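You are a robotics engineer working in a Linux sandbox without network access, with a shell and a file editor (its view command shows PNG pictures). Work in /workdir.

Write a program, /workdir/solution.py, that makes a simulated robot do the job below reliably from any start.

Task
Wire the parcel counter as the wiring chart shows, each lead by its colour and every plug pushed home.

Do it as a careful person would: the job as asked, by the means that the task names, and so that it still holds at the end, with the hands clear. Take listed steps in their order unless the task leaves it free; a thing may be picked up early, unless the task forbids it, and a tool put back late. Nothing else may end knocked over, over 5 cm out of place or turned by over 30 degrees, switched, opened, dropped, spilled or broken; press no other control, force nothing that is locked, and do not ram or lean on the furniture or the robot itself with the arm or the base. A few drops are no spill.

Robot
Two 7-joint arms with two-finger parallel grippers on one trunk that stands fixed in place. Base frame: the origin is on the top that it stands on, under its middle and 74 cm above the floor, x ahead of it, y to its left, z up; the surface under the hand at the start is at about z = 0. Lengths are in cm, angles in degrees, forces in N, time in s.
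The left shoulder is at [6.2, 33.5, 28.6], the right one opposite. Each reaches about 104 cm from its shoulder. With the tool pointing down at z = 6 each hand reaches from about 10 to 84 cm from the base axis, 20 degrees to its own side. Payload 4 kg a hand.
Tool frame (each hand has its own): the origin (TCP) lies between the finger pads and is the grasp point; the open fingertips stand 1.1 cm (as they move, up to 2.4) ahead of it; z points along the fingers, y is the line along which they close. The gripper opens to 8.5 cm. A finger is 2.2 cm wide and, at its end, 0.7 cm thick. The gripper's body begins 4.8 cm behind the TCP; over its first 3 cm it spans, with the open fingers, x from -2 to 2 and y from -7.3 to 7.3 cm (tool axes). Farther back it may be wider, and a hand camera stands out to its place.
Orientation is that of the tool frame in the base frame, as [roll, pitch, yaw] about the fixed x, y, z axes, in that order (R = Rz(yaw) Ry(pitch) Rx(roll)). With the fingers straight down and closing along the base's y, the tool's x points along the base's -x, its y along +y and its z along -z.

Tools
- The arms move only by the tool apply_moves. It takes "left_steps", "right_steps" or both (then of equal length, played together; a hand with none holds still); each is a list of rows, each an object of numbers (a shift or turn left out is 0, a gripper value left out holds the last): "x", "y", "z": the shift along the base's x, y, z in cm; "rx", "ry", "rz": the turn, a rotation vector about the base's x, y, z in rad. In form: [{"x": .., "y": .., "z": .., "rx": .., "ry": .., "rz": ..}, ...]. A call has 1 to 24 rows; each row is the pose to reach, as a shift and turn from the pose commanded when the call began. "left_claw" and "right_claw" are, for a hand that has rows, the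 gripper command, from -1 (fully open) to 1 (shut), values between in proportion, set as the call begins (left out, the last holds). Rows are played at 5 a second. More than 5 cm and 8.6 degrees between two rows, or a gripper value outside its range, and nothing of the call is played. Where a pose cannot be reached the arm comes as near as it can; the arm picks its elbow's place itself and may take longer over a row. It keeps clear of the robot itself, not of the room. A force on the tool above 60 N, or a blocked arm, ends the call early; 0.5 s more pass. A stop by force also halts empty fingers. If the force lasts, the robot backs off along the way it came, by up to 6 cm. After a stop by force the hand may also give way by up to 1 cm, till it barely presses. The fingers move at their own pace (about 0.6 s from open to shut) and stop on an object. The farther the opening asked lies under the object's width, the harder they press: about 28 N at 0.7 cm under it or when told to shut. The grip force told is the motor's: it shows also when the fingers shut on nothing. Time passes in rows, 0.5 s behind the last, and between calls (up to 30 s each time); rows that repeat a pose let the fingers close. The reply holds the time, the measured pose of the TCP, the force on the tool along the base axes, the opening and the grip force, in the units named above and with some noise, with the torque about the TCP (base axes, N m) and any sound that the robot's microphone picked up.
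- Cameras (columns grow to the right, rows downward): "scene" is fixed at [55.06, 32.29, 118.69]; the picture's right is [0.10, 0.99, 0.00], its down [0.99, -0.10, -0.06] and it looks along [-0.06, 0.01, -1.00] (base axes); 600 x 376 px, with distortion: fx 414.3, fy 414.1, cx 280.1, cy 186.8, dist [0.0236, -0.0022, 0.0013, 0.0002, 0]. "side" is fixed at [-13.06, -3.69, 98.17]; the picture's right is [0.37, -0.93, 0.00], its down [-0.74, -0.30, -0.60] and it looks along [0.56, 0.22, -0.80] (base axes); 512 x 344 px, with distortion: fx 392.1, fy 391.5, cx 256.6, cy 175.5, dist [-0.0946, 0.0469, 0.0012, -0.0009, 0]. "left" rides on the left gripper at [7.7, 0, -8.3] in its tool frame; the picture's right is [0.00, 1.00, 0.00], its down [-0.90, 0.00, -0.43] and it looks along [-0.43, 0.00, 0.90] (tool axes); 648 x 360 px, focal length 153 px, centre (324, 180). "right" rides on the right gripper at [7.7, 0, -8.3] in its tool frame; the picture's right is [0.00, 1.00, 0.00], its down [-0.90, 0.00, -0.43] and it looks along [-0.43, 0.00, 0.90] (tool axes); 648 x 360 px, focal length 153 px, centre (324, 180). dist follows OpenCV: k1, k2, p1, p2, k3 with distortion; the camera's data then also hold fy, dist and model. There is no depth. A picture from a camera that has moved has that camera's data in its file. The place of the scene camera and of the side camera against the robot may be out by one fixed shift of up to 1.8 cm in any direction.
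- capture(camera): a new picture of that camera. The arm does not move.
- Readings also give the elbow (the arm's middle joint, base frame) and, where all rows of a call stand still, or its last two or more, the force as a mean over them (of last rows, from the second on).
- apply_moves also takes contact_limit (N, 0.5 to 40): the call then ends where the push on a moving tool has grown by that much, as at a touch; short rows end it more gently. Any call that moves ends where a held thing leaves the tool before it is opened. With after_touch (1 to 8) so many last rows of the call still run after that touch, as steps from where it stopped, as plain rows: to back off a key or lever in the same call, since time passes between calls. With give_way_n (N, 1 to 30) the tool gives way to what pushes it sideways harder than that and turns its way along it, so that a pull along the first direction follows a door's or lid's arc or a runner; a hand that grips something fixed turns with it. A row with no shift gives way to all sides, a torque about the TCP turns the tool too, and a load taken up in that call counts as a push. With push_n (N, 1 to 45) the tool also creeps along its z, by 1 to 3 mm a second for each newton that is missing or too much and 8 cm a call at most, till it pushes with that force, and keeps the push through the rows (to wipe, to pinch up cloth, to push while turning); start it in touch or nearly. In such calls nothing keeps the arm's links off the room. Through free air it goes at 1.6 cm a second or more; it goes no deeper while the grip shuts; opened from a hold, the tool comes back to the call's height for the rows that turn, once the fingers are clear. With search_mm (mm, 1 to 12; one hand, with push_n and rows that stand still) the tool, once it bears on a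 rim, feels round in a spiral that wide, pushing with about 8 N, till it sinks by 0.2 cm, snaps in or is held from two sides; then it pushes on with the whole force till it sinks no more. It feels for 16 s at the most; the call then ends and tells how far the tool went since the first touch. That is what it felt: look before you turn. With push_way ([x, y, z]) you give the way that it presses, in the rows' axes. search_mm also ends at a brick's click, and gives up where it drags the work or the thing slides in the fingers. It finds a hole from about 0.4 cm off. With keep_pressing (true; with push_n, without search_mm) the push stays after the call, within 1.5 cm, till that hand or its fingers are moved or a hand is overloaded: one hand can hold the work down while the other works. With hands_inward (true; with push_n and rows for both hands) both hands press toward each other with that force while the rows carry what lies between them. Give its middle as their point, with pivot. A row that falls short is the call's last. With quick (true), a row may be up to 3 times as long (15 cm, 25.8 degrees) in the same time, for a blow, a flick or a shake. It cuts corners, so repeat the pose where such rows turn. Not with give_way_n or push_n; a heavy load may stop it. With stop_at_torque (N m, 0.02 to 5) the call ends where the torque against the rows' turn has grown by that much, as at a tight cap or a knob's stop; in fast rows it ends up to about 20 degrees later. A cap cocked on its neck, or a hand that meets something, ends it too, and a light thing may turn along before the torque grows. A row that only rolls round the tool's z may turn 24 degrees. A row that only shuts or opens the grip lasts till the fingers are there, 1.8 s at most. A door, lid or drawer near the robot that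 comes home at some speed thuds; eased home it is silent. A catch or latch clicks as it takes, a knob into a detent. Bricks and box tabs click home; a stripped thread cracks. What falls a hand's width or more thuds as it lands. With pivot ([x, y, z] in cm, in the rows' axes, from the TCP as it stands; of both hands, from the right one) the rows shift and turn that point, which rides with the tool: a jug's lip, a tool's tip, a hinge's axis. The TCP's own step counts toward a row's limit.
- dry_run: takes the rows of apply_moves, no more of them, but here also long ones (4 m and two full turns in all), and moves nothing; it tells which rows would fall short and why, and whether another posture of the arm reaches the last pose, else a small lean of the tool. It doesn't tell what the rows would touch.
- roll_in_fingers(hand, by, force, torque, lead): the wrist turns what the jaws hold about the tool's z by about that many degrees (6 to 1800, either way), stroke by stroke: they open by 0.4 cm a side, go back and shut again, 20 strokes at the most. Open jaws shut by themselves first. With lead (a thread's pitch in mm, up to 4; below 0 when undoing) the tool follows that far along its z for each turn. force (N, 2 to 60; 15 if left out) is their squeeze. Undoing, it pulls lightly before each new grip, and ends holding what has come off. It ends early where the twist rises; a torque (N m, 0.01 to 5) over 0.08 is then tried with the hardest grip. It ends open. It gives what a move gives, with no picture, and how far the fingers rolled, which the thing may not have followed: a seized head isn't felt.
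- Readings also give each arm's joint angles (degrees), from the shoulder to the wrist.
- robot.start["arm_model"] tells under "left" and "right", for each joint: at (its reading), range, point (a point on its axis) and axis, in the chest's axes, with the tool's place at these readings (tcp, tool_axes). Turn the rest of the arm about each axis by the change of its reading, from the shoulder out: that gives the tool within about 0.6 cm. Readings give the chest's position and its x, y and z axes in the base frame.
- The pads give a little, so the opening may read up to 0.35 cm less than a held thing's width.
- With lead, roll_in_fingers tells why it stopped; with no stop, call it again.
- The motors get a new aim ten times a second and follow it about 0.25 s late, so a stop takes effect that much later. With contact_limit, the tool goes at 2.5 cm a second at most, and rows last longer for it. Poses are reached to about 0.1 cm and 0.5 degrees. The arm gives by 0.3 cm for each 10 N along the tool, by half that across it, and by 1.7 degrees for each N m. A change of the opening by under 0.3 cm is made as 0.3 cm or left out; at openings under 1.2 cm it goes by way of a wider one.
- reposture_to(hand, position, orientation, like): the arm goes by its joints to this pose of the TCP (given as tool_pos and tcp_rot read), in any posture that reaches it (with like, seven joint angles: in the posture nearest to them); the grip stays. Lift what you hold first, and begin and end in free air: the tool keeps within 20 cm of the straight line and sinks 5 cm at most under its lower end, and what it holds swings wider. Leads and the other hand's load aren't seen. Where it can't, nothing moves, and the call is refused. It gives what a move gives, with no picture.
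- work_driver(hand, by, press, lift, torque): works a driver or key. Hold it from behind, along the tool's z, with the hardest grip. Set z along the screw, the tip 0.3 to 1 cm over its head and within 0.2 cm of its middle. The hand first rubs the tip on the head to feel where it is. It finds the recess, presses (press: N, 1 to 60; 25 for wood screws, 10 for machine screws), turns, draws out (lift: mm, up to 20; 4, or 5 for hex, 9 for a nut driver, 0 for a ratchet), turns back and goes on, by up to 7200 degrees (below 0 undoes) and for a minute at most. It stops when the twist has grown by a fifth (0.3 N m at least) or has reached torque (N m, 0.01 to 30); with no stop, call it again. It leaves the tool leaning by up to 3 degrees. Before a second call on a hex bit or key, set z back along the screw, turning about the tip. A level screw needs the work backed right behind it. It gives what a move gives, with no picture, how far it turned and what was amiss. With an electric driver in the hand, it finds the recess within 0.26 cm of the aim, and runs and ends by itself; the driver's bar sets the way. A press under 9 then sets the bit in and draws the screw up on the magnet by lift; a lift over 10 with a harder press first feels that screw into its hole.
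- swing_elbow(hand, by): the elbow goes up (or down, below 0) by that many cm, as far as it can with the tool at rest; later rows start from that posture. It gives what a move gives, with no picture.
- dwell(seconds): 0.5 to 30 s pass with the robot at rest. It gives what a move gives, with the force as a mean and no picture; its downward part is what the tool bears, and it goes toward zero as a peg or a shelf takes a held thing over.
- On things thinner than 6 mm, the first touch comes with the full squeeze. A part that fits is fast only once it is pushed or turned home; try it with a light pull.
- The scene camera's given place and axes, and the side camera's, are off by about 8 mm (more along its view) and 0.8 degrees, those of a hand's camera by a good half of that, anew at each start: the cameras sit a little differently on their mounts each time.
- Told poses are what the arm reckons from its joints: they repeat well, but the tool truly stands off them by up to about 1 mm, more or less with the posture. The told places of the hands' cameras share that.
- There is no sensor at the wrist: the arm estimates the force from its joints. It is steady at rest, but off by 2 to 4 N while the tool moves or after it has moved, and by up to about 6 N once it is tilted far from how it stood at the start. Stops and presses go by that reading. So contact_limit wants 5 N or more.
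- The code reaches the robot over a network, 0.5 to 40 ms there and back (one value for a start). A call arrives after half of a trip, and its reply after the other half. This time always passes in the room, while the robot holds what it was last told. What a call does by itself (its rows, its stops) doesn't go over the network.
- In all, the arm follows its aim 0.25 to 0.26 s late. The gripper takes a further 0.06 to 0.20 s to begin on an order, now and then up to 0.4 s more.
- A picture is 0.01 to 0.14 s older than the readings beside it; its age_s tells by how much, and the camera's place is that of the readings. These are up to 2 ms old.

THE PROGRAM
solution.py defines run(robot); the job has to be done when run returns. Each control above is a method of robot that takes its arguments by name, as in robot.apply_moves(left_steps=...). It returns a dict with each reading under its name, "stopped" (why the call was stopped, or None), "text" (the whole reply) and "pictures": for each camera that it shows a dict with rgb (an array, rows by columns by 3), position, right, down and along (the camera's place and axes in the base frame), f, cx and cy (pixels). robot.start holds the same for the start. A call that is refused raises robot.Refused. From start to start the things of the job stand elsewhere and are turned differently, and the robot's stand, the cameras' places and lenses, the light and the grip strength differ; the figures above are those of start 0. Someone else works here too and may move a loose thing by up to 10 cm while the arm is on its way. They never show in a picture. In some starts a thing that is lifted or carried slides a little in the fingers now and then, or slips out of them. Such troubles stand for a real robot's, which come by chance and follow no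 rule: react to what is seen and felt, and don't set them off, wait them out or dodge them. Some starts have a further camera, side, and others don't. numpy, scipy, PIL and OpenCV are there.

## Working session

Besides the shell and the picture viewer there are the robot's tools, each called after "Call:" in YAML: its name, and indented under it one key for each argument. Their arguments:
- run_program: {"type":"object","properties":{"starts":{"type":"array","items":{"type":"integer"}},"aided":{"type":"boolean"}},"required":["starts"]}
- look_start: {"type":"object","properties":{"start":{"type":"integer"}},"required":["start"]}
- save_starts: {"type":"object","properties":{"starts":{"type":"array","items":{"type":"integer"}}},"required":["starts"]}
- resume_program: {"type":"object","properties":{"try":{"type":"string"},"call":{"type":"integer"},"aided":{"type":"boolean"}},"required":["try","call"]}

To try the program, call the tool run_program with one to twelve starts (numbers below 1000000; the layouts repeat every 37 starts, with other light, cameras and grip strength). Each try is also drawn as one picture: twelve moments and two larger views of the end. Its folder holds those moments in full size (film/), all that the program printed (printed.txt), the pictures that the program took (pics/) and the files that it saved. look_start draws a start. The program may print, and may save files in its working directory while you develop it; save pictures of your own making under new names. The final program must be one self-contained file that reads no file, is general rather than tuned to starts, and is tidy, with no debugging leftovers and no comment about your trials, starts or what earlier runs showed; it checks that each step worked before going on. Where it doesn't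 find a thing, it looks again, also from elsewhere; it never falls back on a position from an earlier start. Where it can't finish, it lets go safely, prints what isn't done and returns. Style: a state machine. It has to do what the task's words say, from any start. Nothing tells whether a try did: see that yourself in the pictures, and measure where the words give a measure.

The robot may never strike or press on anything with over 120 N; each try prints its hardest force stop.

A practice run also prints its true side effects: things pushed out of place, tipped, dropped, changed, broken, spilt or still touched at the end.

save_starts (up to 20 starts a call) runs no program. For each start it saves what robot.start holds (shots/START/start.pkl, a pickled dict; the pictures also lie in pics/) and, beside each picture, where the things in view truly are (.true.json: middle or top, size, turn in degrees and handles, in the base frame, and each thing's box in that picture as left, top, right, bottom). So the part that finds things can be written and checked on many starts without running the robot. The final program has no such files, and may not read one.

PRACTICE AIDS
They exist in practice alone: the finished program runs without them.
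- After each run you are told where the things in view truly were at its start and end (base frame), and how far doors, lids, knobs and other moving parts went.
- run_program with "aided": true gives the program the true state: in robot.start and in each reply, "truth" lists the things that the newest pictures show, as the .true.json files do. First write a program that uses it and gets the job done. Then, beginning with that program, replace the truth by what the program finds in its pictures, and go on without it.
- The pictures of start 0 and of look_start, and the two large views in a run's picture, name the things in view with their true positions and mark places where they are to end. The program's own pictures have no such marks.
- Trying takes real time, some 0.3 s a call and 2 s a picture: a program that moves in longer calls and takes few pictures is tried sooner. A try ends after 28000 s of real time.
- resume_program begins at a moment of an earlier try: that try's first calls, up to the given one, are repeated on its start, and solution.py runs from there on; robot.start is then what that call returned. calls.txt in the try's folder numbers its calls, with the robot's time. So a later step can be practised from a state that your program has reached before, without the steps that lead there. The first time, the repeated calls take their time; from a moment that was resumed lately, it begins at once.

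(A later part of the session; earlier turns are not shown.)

View /workdir/v/sc0.png

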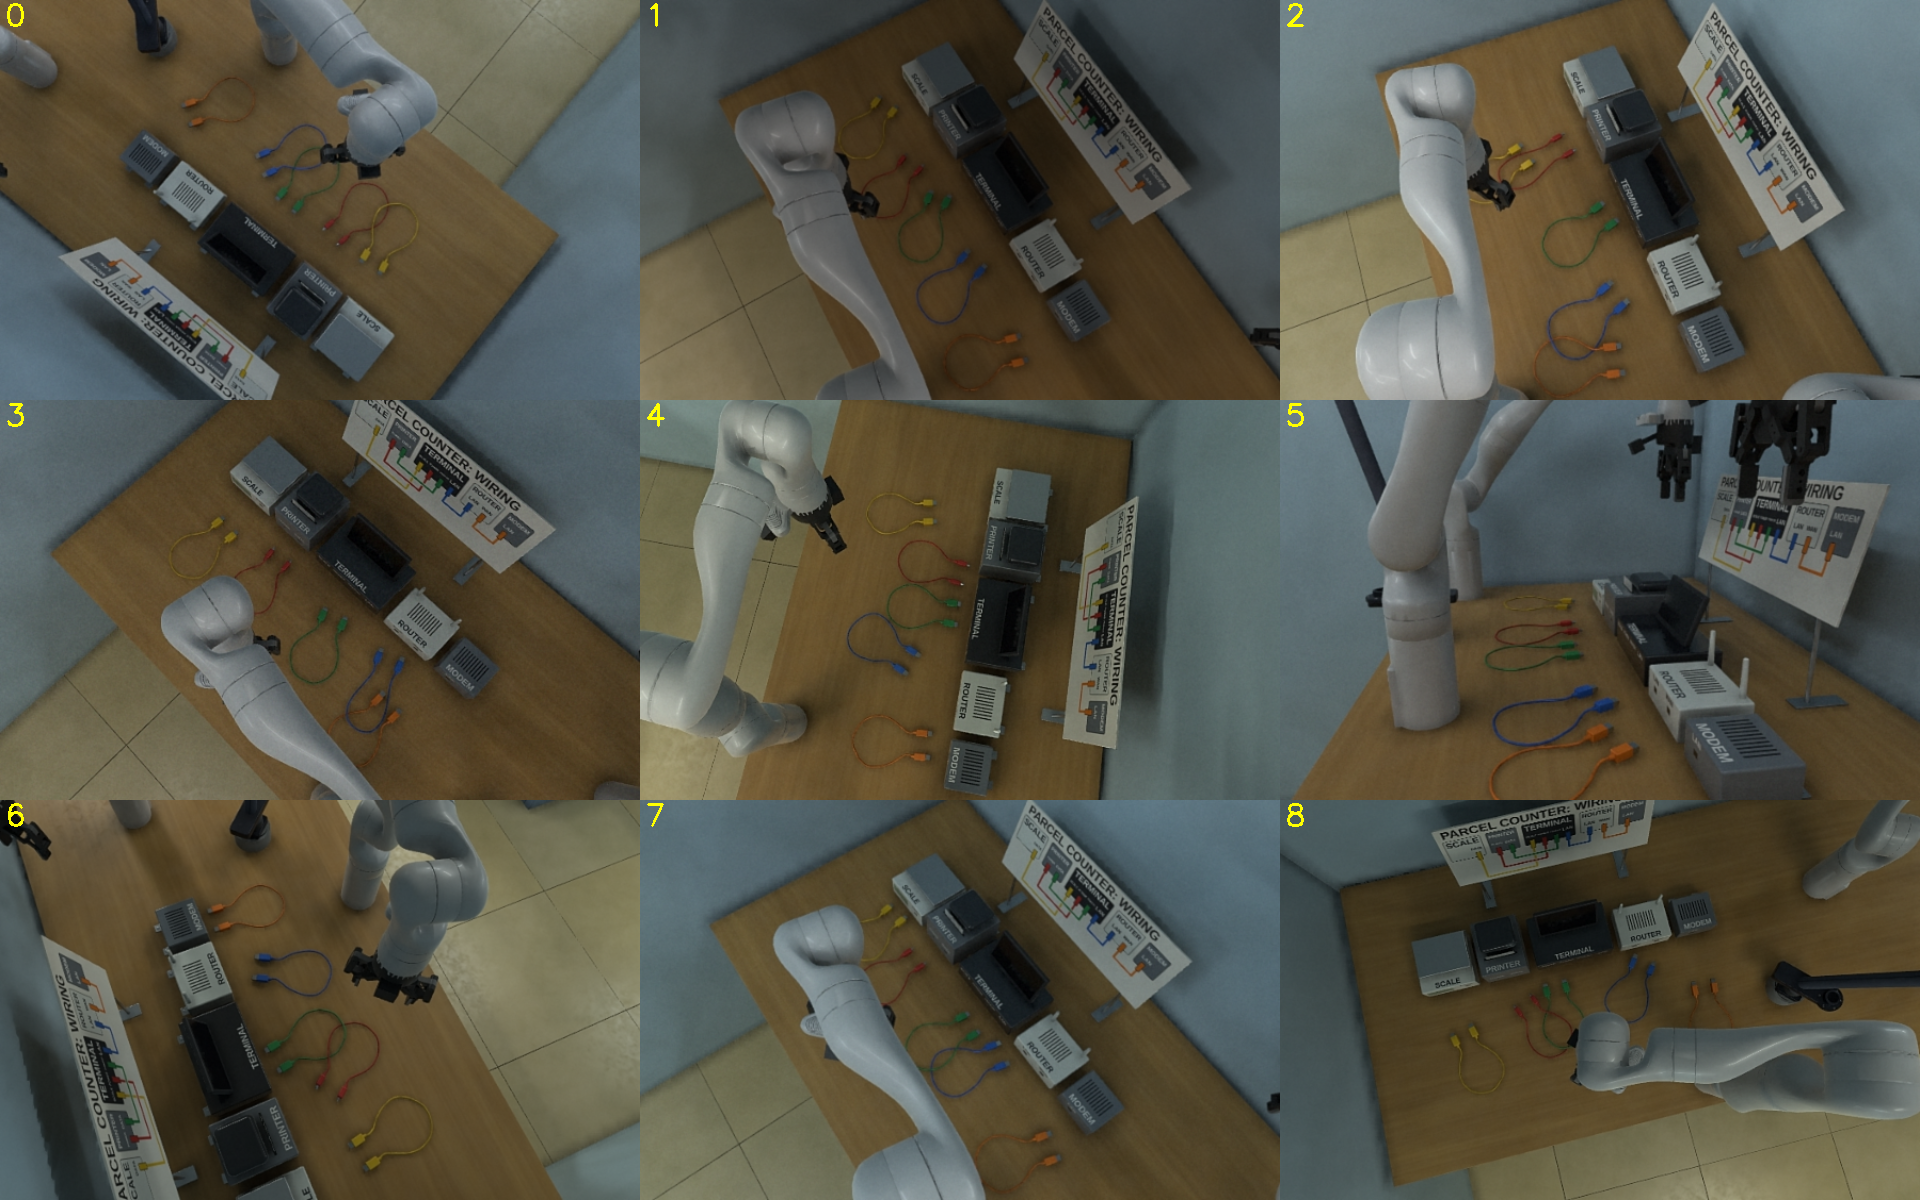

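View /workdir/v/sc9.png

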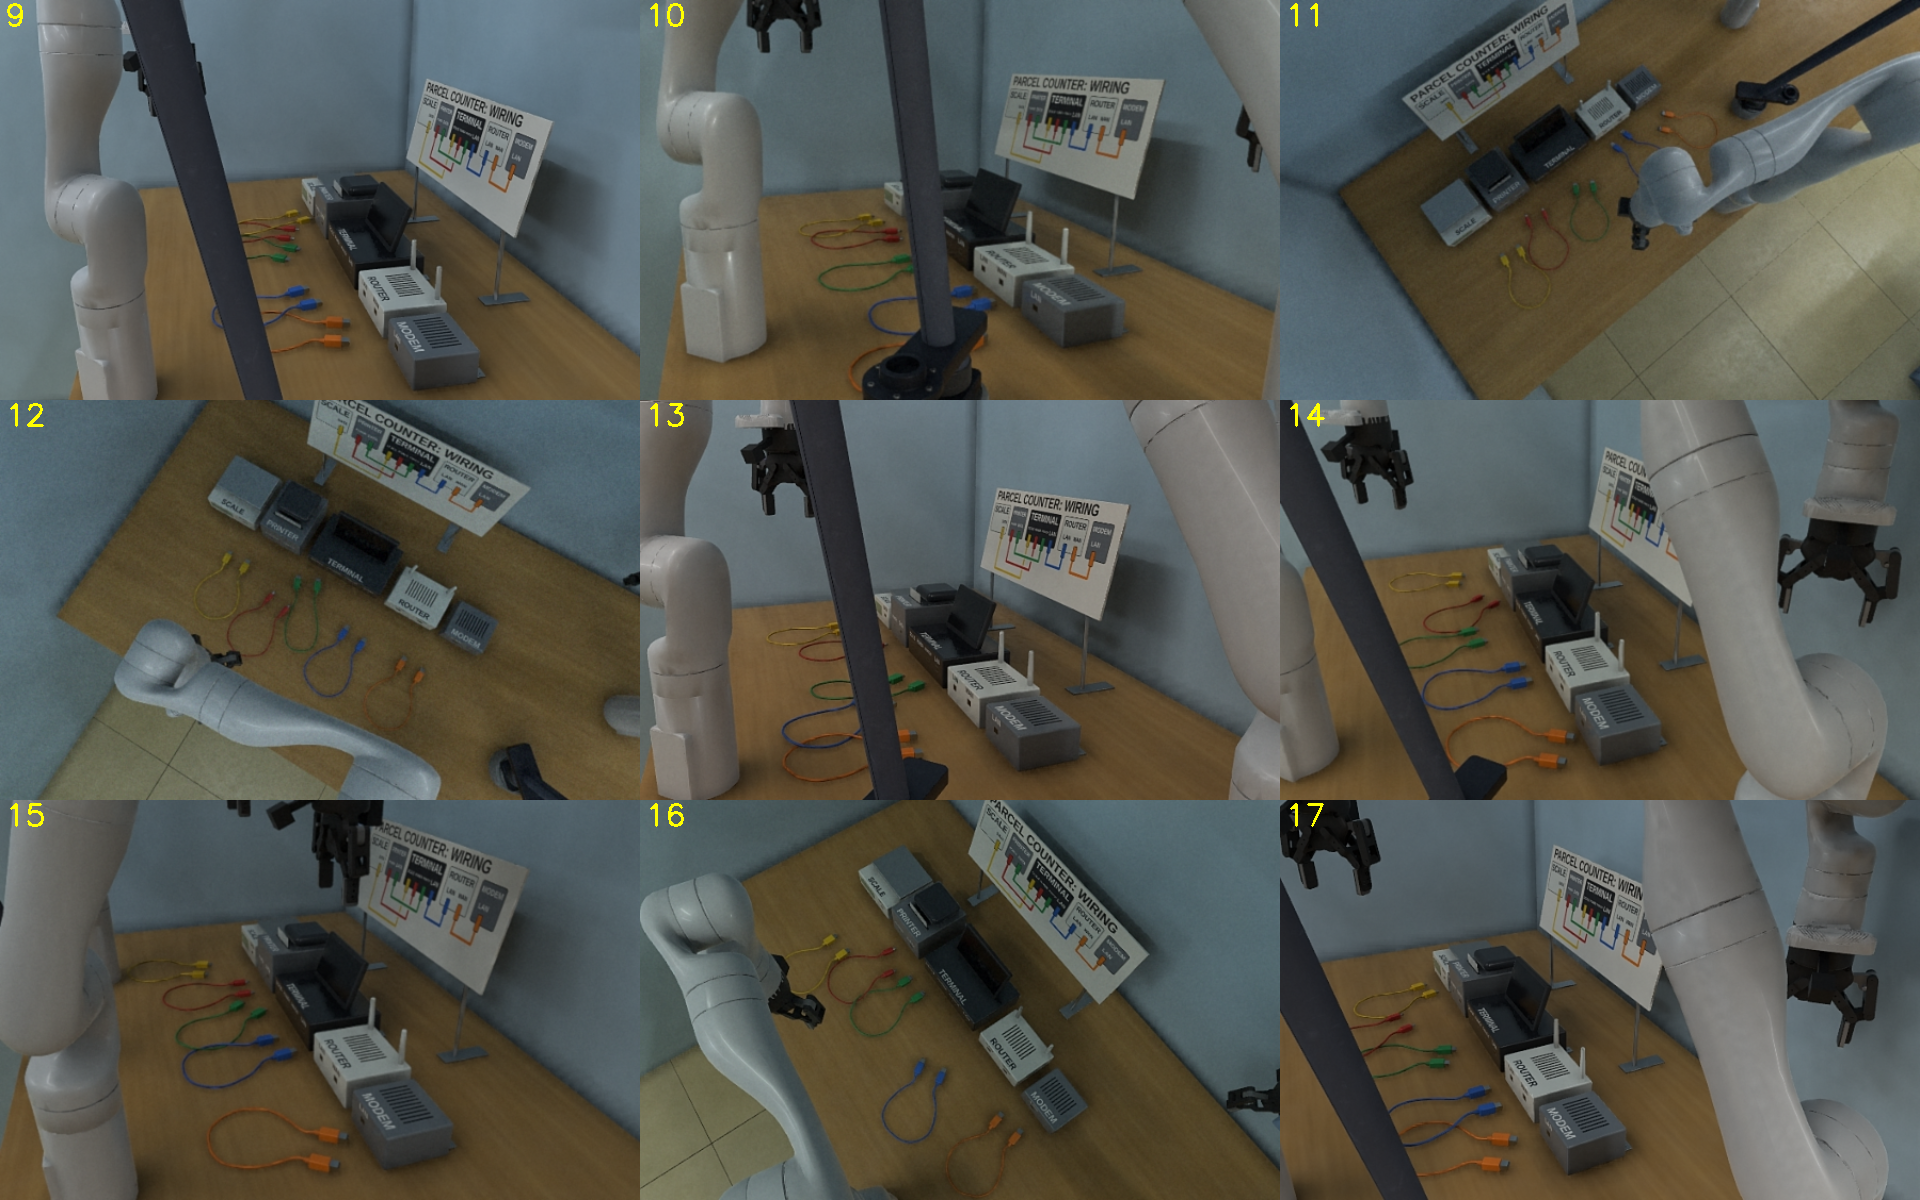

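View /workdir/v/sc18.png

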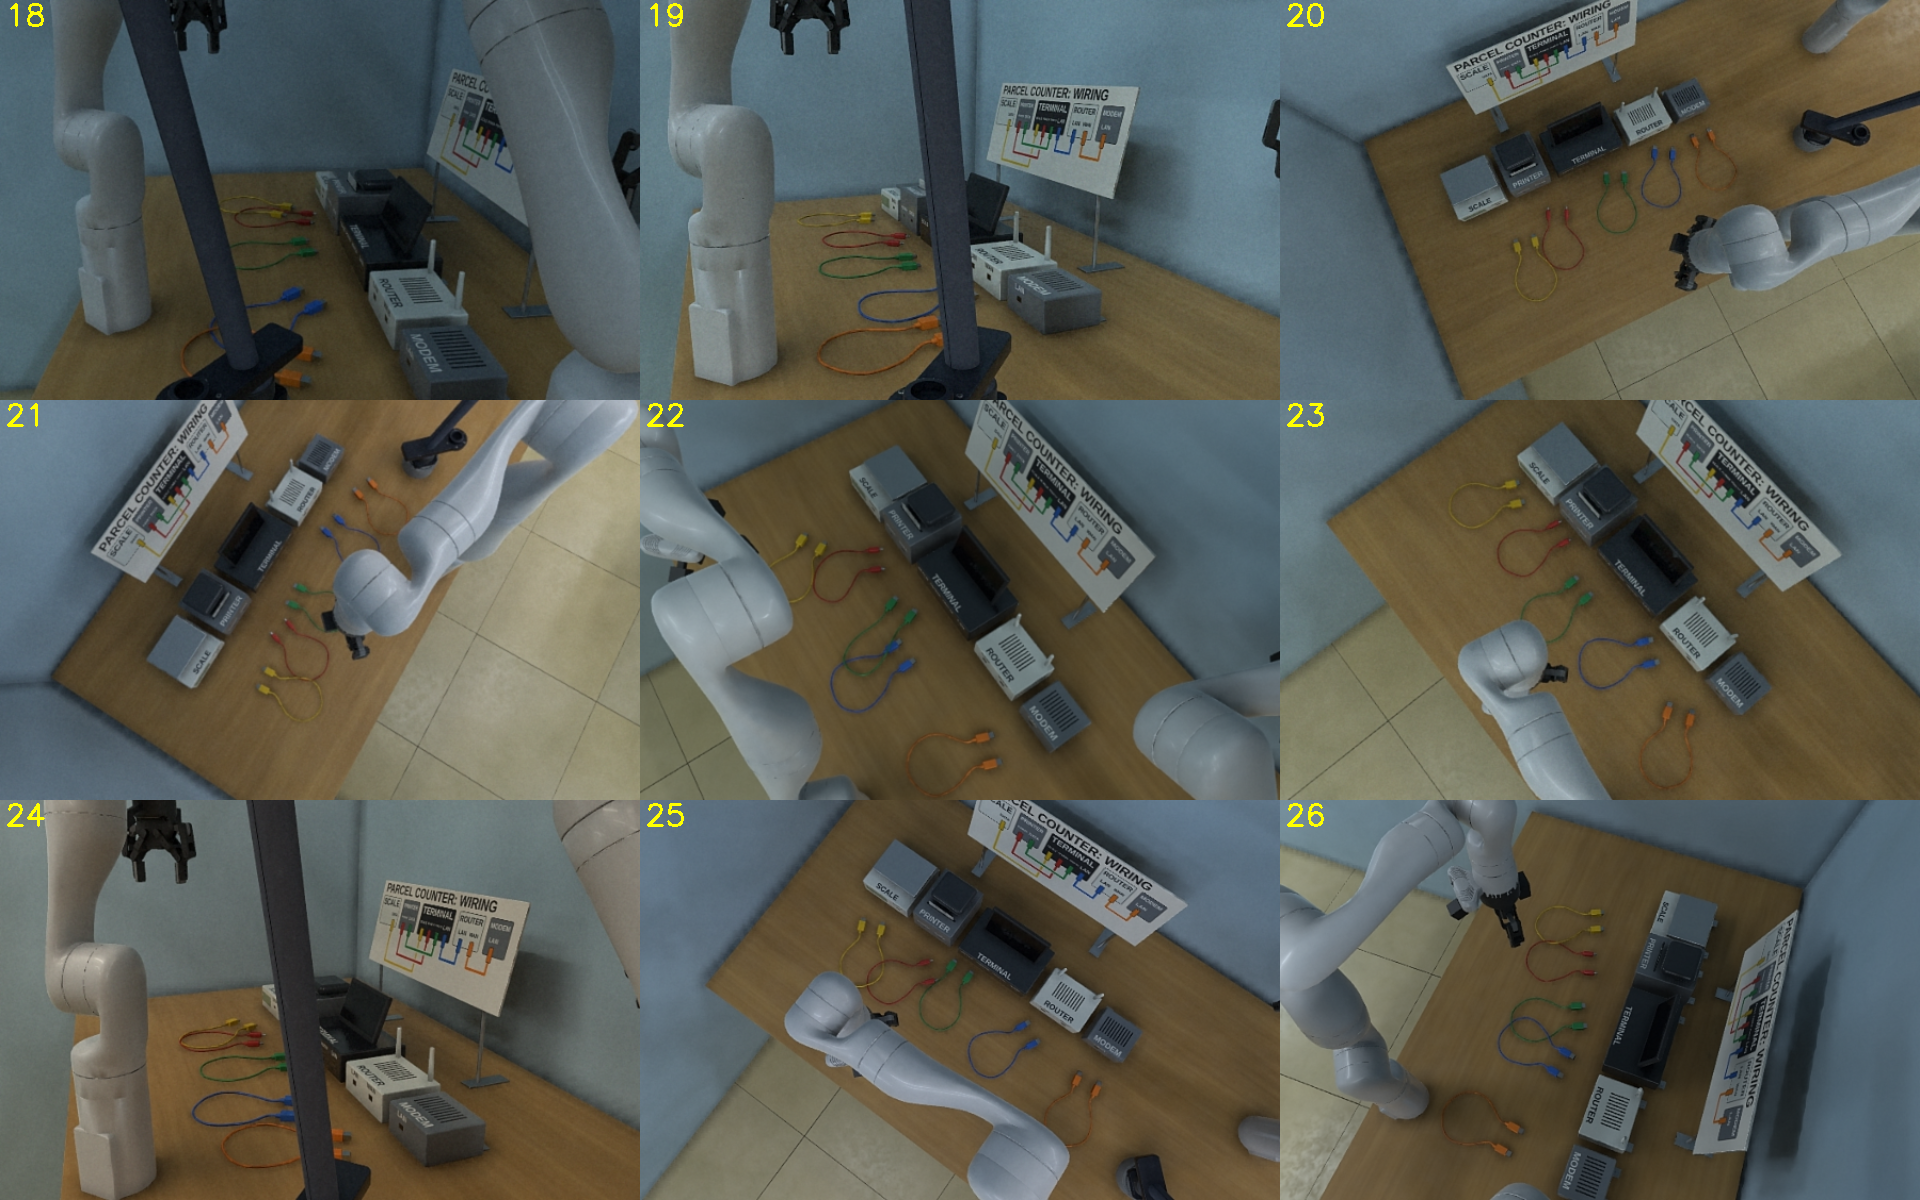

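View /workdir/v/sc27.png

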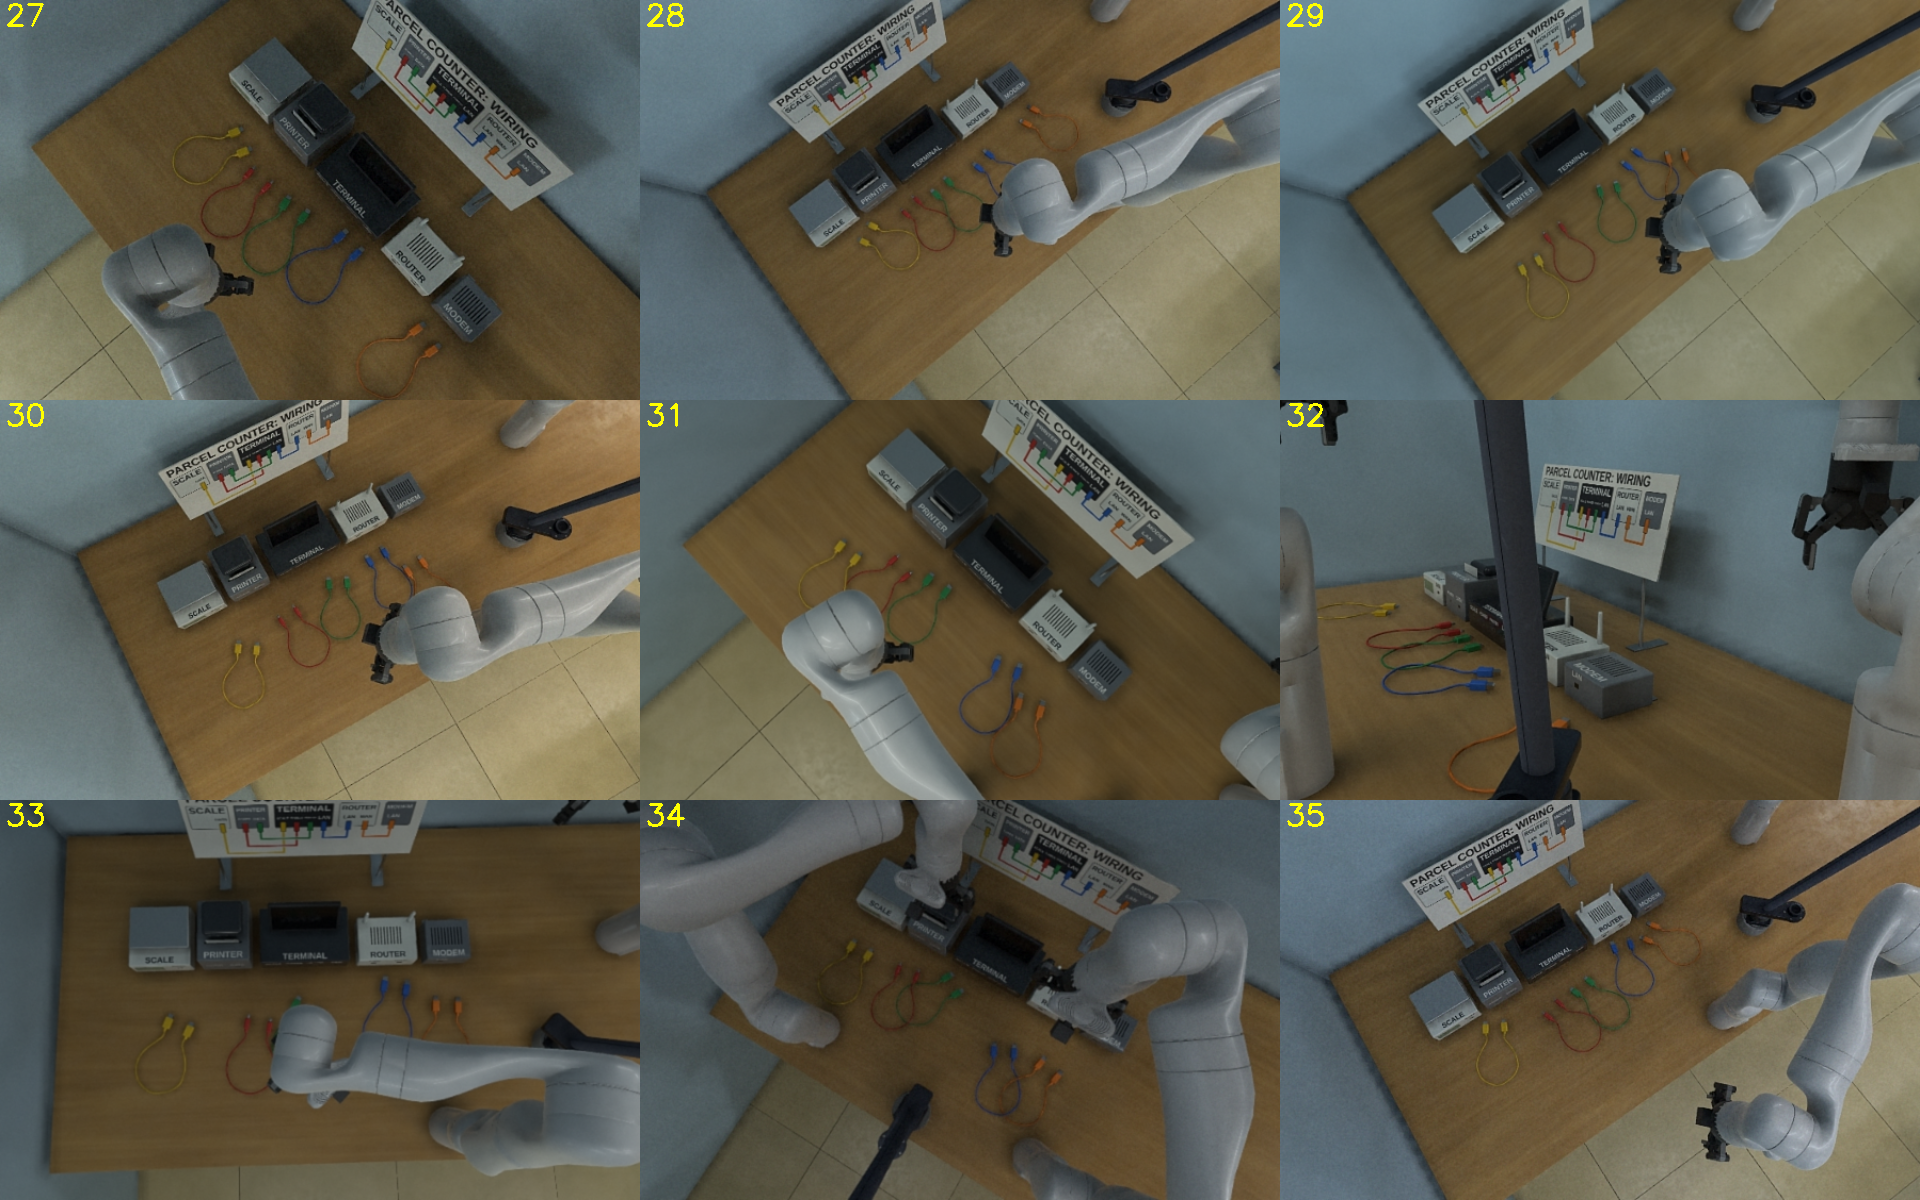

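```bash
cd /workdir; cat > plotlay.py <<'E'
import json,numpy as np,cv2,glob
cols=dict(yellow=(0,220,220),red=(0,0,255),green=(0,180,0),blue=(255,60,0),orange=(0,130,255))
ims=[]
for s in range(40):
    im=np.full((260,200,3),255,np.uint8)
    if s<37:
        th={}
        for f in glob.glob(f'shots/{s}/pics/*.true.json'):
            for t in json.load(open(f))['things']: th[(t['name'],tuple(t['centre']))]=t
        P=lambda x,y:(int(30+x*1.8),int(170-y*1.8))
        for b in [(6,33),(6,-33),(0,0)]: cv2.circle(im,P(*b),8,(0,0,0),1)
        L=[]
        for t in th.values():
            c=t['name'].split()[0]
            if 'plug' in t['name']:
                cv2.circle(im,P(*t['centre'][:2]),2,cols[c],-1); L.append(t)
            elif 'lead' in t['name']: cv2.circle(im,P(*t['centre'][:2]),9,cols[c],1)
            else: print(t)
        cv2.putText(im,str(s),(5,20),0,.6,(0,0,0),1)
        print(s,len(L),' '.join(f"{t['name'][0]}({t['centre'][0]:.0f},{t['centre'][1]:.0f})" for t in L[::2]),'| odd:',[(t['name'][0],t['centre'][2],t['tilt'],t['foot_top_z']) for t in L if abs(t['tilt']-90)>2 or t['centre'][2]>0.75])
    im[0]=0;im[:,0]=0
    ims.append(im)
cv2.imwrite('v/lay.png',np.vstack([np.hstack(ims[i:i+10]) for i in range(0,40,10)]))
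E
python3 plotlay.py
```

```text
0 10 y(68,55) r(60,45) g(50,34) b(40,27) o(24,8) | odd: []
1 10 y(79,63) r(64,51) g(55,42) b(43,29) o(26,13) | odd: []
2 10 y(62,60) r(70,52) g(56,34) b(38,25) o(27,18) | odd: []
3 10 y(76,62) r(67,48) g(51,34) b(40,20) o(30,21) | odd: []
4 10 y(68,62) r(66,42) g(57,35) b(41,30) o(32,12) | odd: []
5 10 y(34,22) r(32,3) g(30,-10) b(31,-31) o(31,-43) | odd: []
6 10 y(68,58) r(57,47) g(56,33) b(38,19) o(29,4) | odd: []
7 10 y(82,59) r(69,50) g(53,33) b(47,24) o(27,9) | odd: []
8 10 y(72,61) r(61,45) g(57,36) b(41,16) o(22,14) | odd: []
9 10 y(77,53) r(68,48) g(59,41) b(44,29) o(38,17) | odd: []
10 10 y(66,48) r(58,36) g(43,26) b(34,10) o(20,8) | odd: []
11 10 y(72,60) r(67,47) g(53,36) b(42,20) o(26,12) | odd: []
12 10 y(72,57) r(58,48) g(60,40) b(44,31) o(32,19) | odd: []
13 10 y(70,57) r(65,44) g(47,27) b(36,27) o(27,14) | odd: []
14 10 y(72,55) r(63,42) g(48,33) b(39,17) o(25,0) | odd: []
15 10 y(30,34) r(36,21) g(33,10) b(35,-5) o(37,-32) | odd: []
16 10 y(69,62) r(69,46) g(61,40) b(39,31) o(30,12) | odd: []
17 10 y(74,53) r(58,48) g(50,31) b(40,18) o(30,8) | odd: []
18 10 y(60,42) r(59,35) g(45,27) b(27,15) o(16,3) | odd: []
19 10 y(79,57) r(65,40) g(52,32) b(40,18) o(26,15) | odd: []
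20 10 y(74,63) r(69,51) g(56,34) b(44,21) o(34,14) | odd: []
21 10 y(63,56) r(56,43) g(49,35) b(34,15) o(21,6) | odd: []
22 10 y(66,62) r(66,44) g(53,36) b(42,33) o(26,10) | odd: []
23 10 y(86,63) r(77,51) g(62,45) b(48,25) o(32,19) | odd: []
24 10 y(68,54) r(62,44) g(53,32) b(36,21) o(28,10) | odd: [('y', 0.7, 87, [0.0, 1.4])]
25 10 y(78,61) r(65,45) g(62,38) b(43,22) o(27,10) | odd: []
26 10 y(70,62) r(62,51) g(52,38) b(45,28) o(26,16) | odd: []
27 10 y(75,56) r(65,51) g(58,42) b(51,28) o(31,10) | odd: []
28 10 y(76,55) r(64,45) g(55,38) b(43,27) o(29,11) | odd: []
29 10 y(71,61) r(65,50) g(50,34) b(42,25) o(29,21) | odd: []
30 10 y(71,59) r(61,48) g(50,32) b(40,22) o(28,22) | odd: []
31 10 y(68,65) r(65,51) g(60,42) b(38,24) o(29,19) | odd: []
32 10 y(73,60) r(63,40) g(56,33) b(41,22) o(26,10) | odd: []
33 10 y(73,62) r(59,48) g(53,37) b(40,18) o(28,12) | odd: []
34 10 y(30,39) r(31,24) g(36,11) b(25,-11) o(29,-24) | odd: []
35 10 y(76,52) r(58,44) g(51,35) b(42,18) o(32,14) | odd: []
36 10 y(33,36) r(36,25) g(34,7) b(34,-16) o(31,-28) | odd: []
```

View /workdir/v/lay.png

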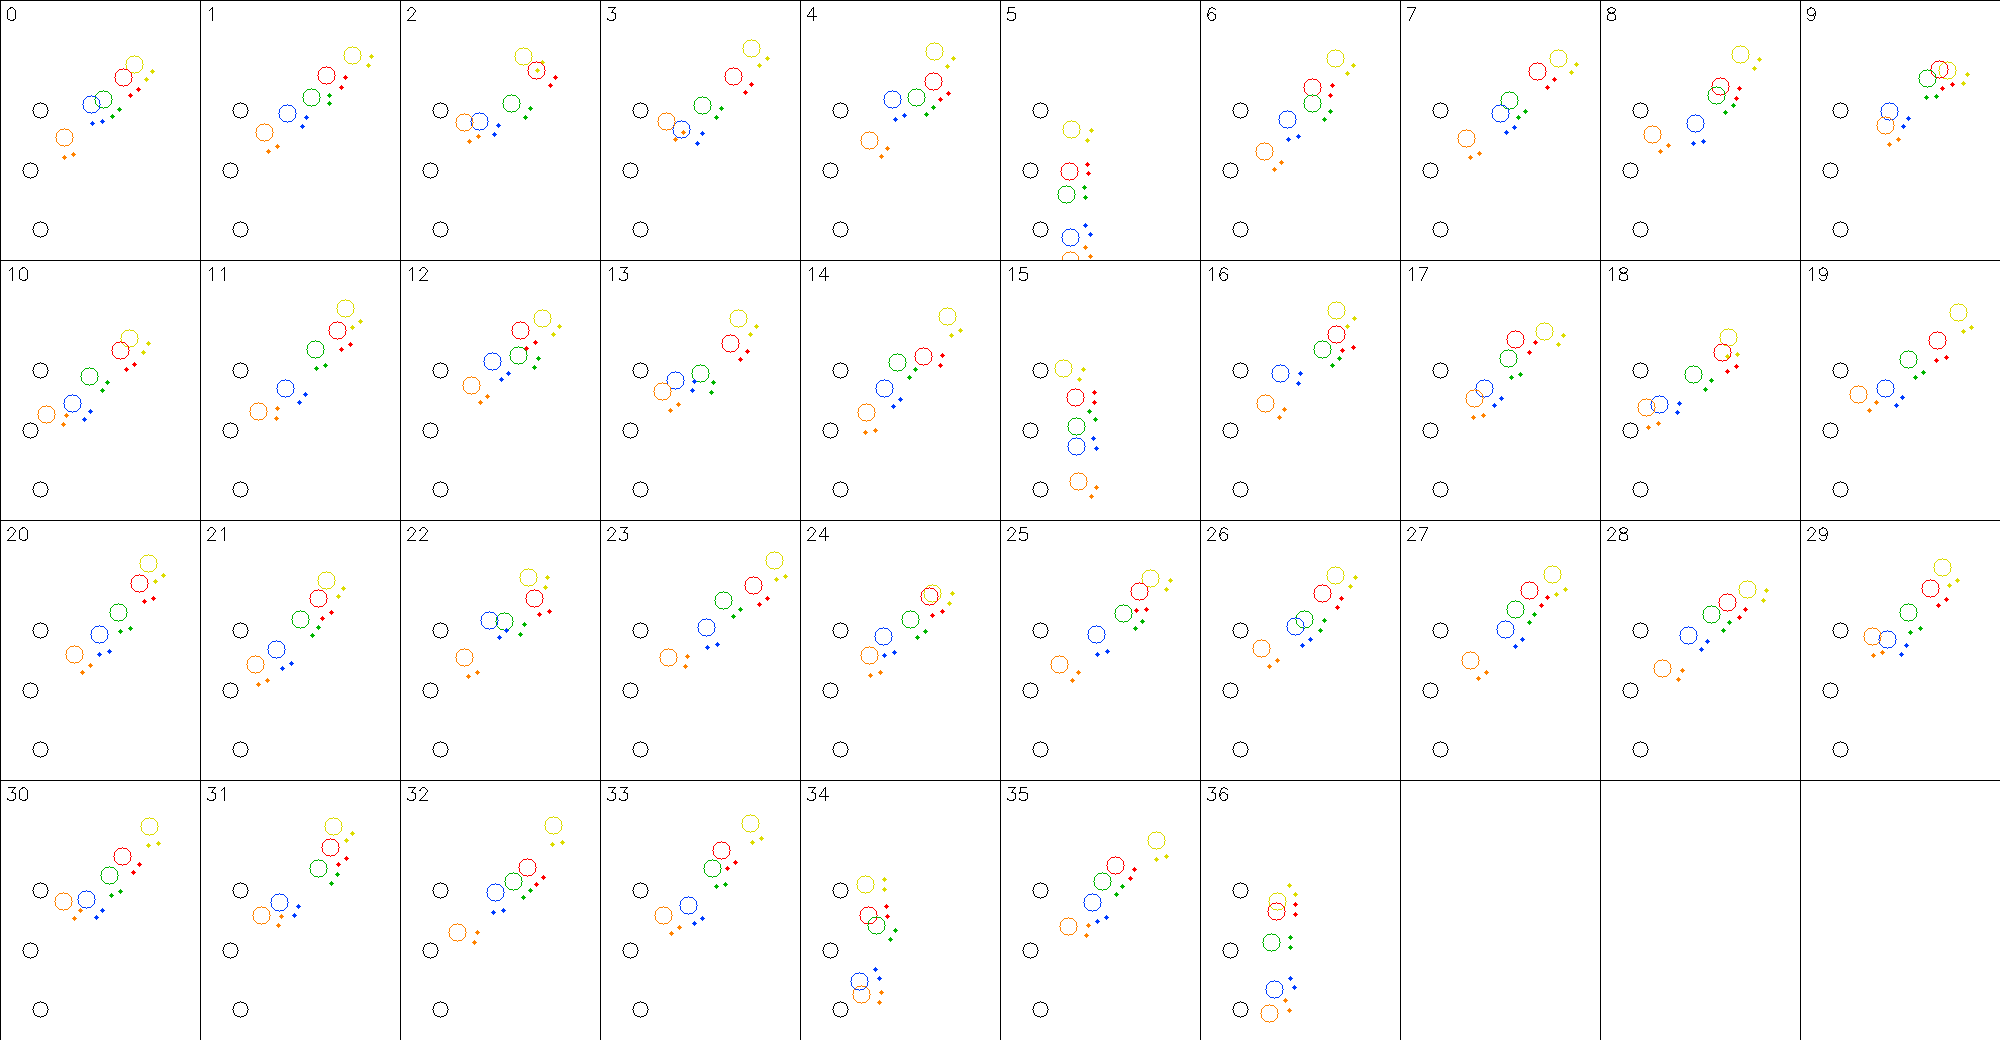

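```bash
cd /workdir; python3 -c "
import cv2,numpy as np
a=cv2.imread('shots/19/pics/000_scene.png')[70:195,315:480]
b=cv2.imread('shots/5/pics/000_scene.png')[240:376,180:500]
a=cv2.resize(a,None,fx=6,fy=5,interpolation=cv2.INTER_CUBIC)
b=cv2.resize(b,(a.shape[1],420),interpolation=cv2.INTER_CUBIC)
cv2.imwrite('v/a.png',np.clip(np.vstack([a,b])*1.5,0,255))
"
```

```text
[ WARN:0@0.154] global loadsave.cpp:1063 imwrite_ Unsupported depth image for selected encoder is fallbacked to CV_8U.
```

View /workdir/v/a.png

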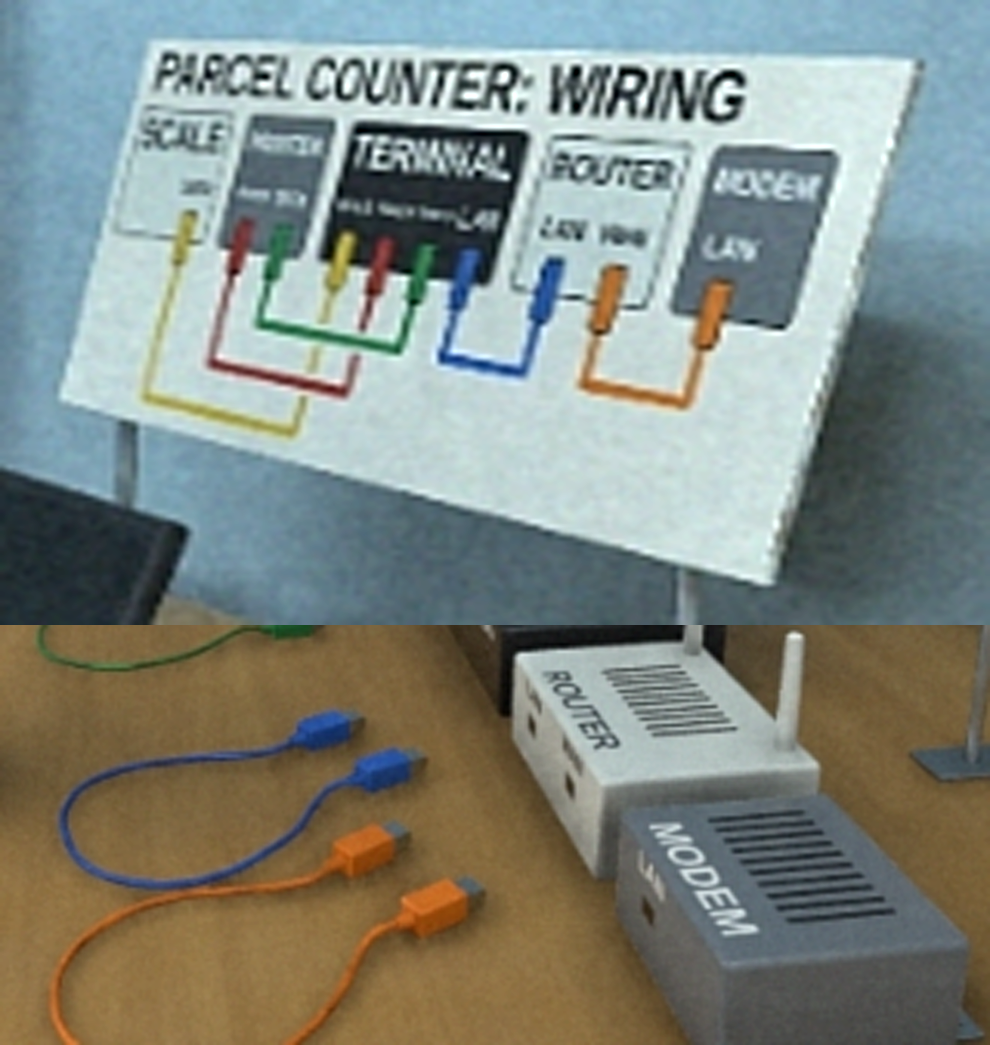

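```bash
cd /workdir; cat > base_dev.py <<'E'
import numpy as np, pickle, time, cv2
from scipy.spatial.transform import Rotation as Rot
def rpy(r): return Rot.from_euler('xyz',r,degrees=True).as_matrix()
def tool_R(heading,tilt=0,roll=0):
    # tool -x points along heading
    return (Rot.from_euler('z',heading,degrees=True)*Rot.from_euler('x',roll,degrees=True)*Rot.from_euler('y',180-tilt,degrees=True)).as_matrix()
class Arm:
    def __init__(s,robot,side):
        s.r=robot;s.side=side;s.last=robot.start;s.sync();s.shots=[]
    def sync(s):
        s.p=np.array(s.last[s.side+'_tool_pos']);s.R=rpy(s.last[s.side+'_tcp_rot'])
    def rows(s,p,R,step=4.5,ang=8):
        d=np.array(p)-s.p;w=Rot.from_matrix(R@s.R.T).as_rotvec()
        n=max(1,int(np.ceil(max(np.linalg.norm(d)/step,np.degrees(np.linalg.norm(w))/ang))))
        return d,w,n
    def go(s,p,R=None,claw=None,step=4.5,hold=0,**k):
        R=s.R if R is None else R
        while True:
            d,w,n=s.rows(p,R,step);m=min(n,24-hold)
            rows=[dict(zip(['x','y','z','rx','ry','rz'],map(float,np.r_[d,w]*(i+1)/n))) for i in range(m)]
            rows+=[rows[-1]]*hold
            a={s.side+'_steps':rows}
            if claw is not None:a[s.side+'_claw']=claw
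            s.last=s.r.apply_moves(**a,**k)
            if s.last['stopped']:
                print('STOP',s.last['stopped']);s.sync();return s.last
            s.p=s.p+d*m/n;s.R=Rot.from_rotvec(w*m/n).as_matrix()@s.R
            if m==n:return s.last
    def shot(s,tag='',cam=None):
        r=s.r.capture(camera=cam or s.side)
        d={k:v for k,v in r.items() if k!='pictures'};d['pic']=dict(r['pictures'][cam or s.side]);d['tag']=tag;d['cmd']=(s.p.copy(),s.R.copy())
        s.shots.append(d);return d
    def save(s): pickle.dump(s.shots,open('shots_%s.pkl'%s.side,'wb'))
E
cat base_dev.py > solution.py; cat >> solution.py <<'E'
def run(robot):
    a=Arm(robot,'left')
    H=-45;n=np.array([np.cos(np.radians(H)),np.sin(np.radians(H)),0]);u=np.array([-n[1],n[0],0]);Z=np.array([0,0,1.])
    c=np.array([48,31.,0])
    t=time.time()
    r=a.go(c+Z*35,tool_R(H,0));print(r['text'],list(r['pictures']),r.keys(),time.time()-t);t=time.time()
    d=a.shot('over');print(d['text'],time.time()-t,d.get('truth'))
    a.go(c+Z*28+n*15,tool_R(H,50));a.shot('chart')
    for s in (28,14,0,-14,-26):
        t=time.time()
        r=a.go(c+u*s+Z*9+n*4,tool_R(H,20));a.shot('dev');print(r['t'],time.time()-t,r['left_tool_pos'],a.p,r['left_tcp_rot'],r['left_joint angles'],r['left_contact_force'])
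    for p,y in (((40,27.2),-162),((49.9,33.6),-134),((60.2,44.7),-146)):
        r=a.go([*p,9],tool_R(y+90));a.shot('plug')
        r=a.go([*p,4.5],tool_R(y+90),claw=0);a.shot('plug');print(r['left_finger_gap'])
        r=a.go([*p,9],tool_R(y+90))
    a.save()
E
```

```text
(no output)
```

Call:
run_program:
  starts: [0]
  aided: true

```text
start 0: the program ran to its end; ended at 23 s after 29 calls; force stops 0; side effects: none; picture: runs/003_start0/film.png
truly, at the start (base frame, cm): yellow lead middle [58.1, 58.8, 0.4]; yellow plug middle [68.2, 54.6, 0.6], turned -125.0 degrees; yellow plug middle [64.7, 50.2, 0.6], turned -128.0 degrees; red lead middle [51.8, 51.6, 0.3]; red plug middle [60.2, 44.7, 0.7], turned -146.0 degrees; red plug middle [55.6, 41.4, 0.7], turned -145.0 degrees; green lead middle [40.8, 39.3, 0.4]; green plug middle [49.9, 33.6, 0.6], turned -134.0 degrees; green plug middle [46.0, 29.7, 0.6], turned -135.0 degrees; blue lead middle [34.2, 36.6, 0.3]; blue plug middle [40.0, 27.2, 0.7], turned -162.0 degrees; blue plug middle [34.7, 25.7, 0.7], turned -163.0 degrees; orange lead middle [19.0, 18.0, 0.3]; orange plug middle [24.3, 8.4, 0.7], turned -166.0 degrees; orange plug middle [18.9, 7.0, 0.7], turned -165.0 degrees
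truly, at the end (base frame, cm): yellow lead middle [58.1, 58.8, 0.4]; yellow plug middle [68.2, 54.6, 0.6], turned -125.0 degrees; yellow plug middle [64.7, 50.2, 0.6], turned -128.0 degrees; red lead middle [51.8, 51.6, 0.3]; red plug middle [60.2, 44.7, 0.7], turned -146.0 degrees; red plug middle [55.6, 41.4, 0.7], turned -145.0 degrees; green lead middle [40.8, 39.3, 0.4]; green plug middle [49.9, 33.6, 0.6], turned -134.0 degrees; green plug middle [46.0, 29.7, 0.6], turned -135.0 degrees; blue lead middle [34.2, 36.6, 0.3]; blue plug middle [40.0, 27.2, 0.7], turned -162.0 degrees; blue plug middle [34.7, 25.7, 0.7], turned -163.0 degrees; orange lead middle [19.0, 18.0, 0.3]; orange plug middle [24.3, 8.4, 0.7], turned -166.0 degrees; orange plug middle [18.9, 7.0, 0.7], turned -165.0 degrees
ed lead', 'centre': [51.8, 51.6, 0.3], 'corners': [[50.5, 57.9, 0.2], [45.5, 50.3, 0.2], [54.5, 43.1, 0.7], [57.8, 52.4, 0.2]], 'top_z': 0.7}, {'name': 'red plug', 'centre': [60.2, 44.7, 0.7], 'size': [1.3, 1.3, 4.6], 'yaw': -146.0, 'tilt': 90, 'foot_top_z': [0.0, 1.3]}, {'name': 'red plug', 'centre': [55.6, 41.4, 0.7], 'size': [1.3, 1.3, 4.6], 'yaw': -145.0, 'tilt': 90, 'foot_top_z': [0.0, 1.3]}, {'name': 'green lead', 'centre': [40.8, 39.3, 0.4], 'corners': [[40.0, 45.7, 0.3], [34.5, 40.4, 0.5], [44.5, 31.1, 0.6], [48.4, 35.1, 0.6]], 'top_z': 0.6}, {'name': 'green plug', 'centre': [49.9, 33.6, 0.6], 'size': [1.8, 1.2, 4.5], 'yaw': -134.0, 'tilt': 90, 'foot_top_z': [0.0, 1.2]}, {'name': 'green plug', 'centre': [46.0, 29.7, 0.6], 'size': [1.8, 1.2, 4.5], 'yaw': -135.0, 'tilt': 90, 'foot_top_z': [0.0, 1.2]}, {'name': 'blue lead', 'centre': [34.2, 36.6, 0.3], 'corners': [[28.7, 40.2, 0.2], [34.0, 27.9, 0.7], [39.3, 29.3, 0.8], [37.6, 42.1, 0.2]], 'top_z': 0.8}, {'name': 'blue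 plug', 'centre': [40.0, 27.2, 0.7], 'size': [1.6, 1.4, 4.9], 'yaw': -162.0, 'tilt': 89, 'foot_top_z': [0.0, 1.5]}, {'name': 'blue plug', 'centre': [34.7, 25.7, 0.7], 'size': [1.6, 1.4, 4.9], 'yaw': -163.0, 'tilt': 90, 'foot_top_z': [0.0, 1.4]}, {'name': 'orange lead', 'centre': [19.0, 18.0, 0.3], 'corners': [[13.5, 21.3, 0.2], [18.4, 9.2, 0.7], [23.8, 10.6, 0.7], [21.8, 23.7, 0.2]], 'top_z': 0.7}, {'name': 'orange plug', 'centre': [24.3, 8.4, 0.7], 'size': [1.6, 1.4, 4.9], 'yaw': -166.0, 'tilt': 90, 'foot_top_z': [0.0, 1.4]}, {'name': 'orange plug', 'centre': [18.9, 7.0, 0.7], 'size': [1.6, 1.4, 4.9], 'yaw': -165.0, 'tilt': 90, 'foot_top_z': [0.0, 1.4]}]
6.2 1.9043645858764648 [70.56, 48.05, 8.92] [70.627417   47.97056275  9.        ] [-179.7, 19.9, 134.9] [-8.4, 56.1, 29.2, 65.8, -48.8, 64.0, -87.1] [-2.0, -0.1, -0.2]
8.3 1.2293009757995605 [60.77, 38.18, 9.02] [60.72792206 38.07106781  9.        ] [180.0, 19.9, 134.9] [2.7, 42.3, 28.2, 96.6, -52.4, 48.0, -79.8] [-0.4, -1.3, 0.0]
9.6 0.9960079193115234 [50.86, 28.22, 8.97] [50.82842712 28.17157288  9.        ] [179.8, 20.0, 134.9] [13.0, 31.3, 23.6, 119.4, -59.4, 32.2, -77.1] [-0.6, -1.5, 1.3]
11.0 0.8904004096984863 [40.94, 18.34, 9.08] [40.92893219 18.27207794  9.        ] [179.9, 20.0, 135.0] [25.5, 23.2, 14.0, 135.2, -73.9, 16.3, -77.6] [-1.5, -1.0, 0.1]
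12.2 1.0578927993774414 [32.46, 9.84, 9.0] [32.44365081  9.78679656  9.        ] [179.9, 19.9, 135.0] [50.6, 20.7, 13.9, 141.6, -103.8, 7.2, -70.8] [0.6, -0.6, 0.1]
4.28
4.28
4.28
```

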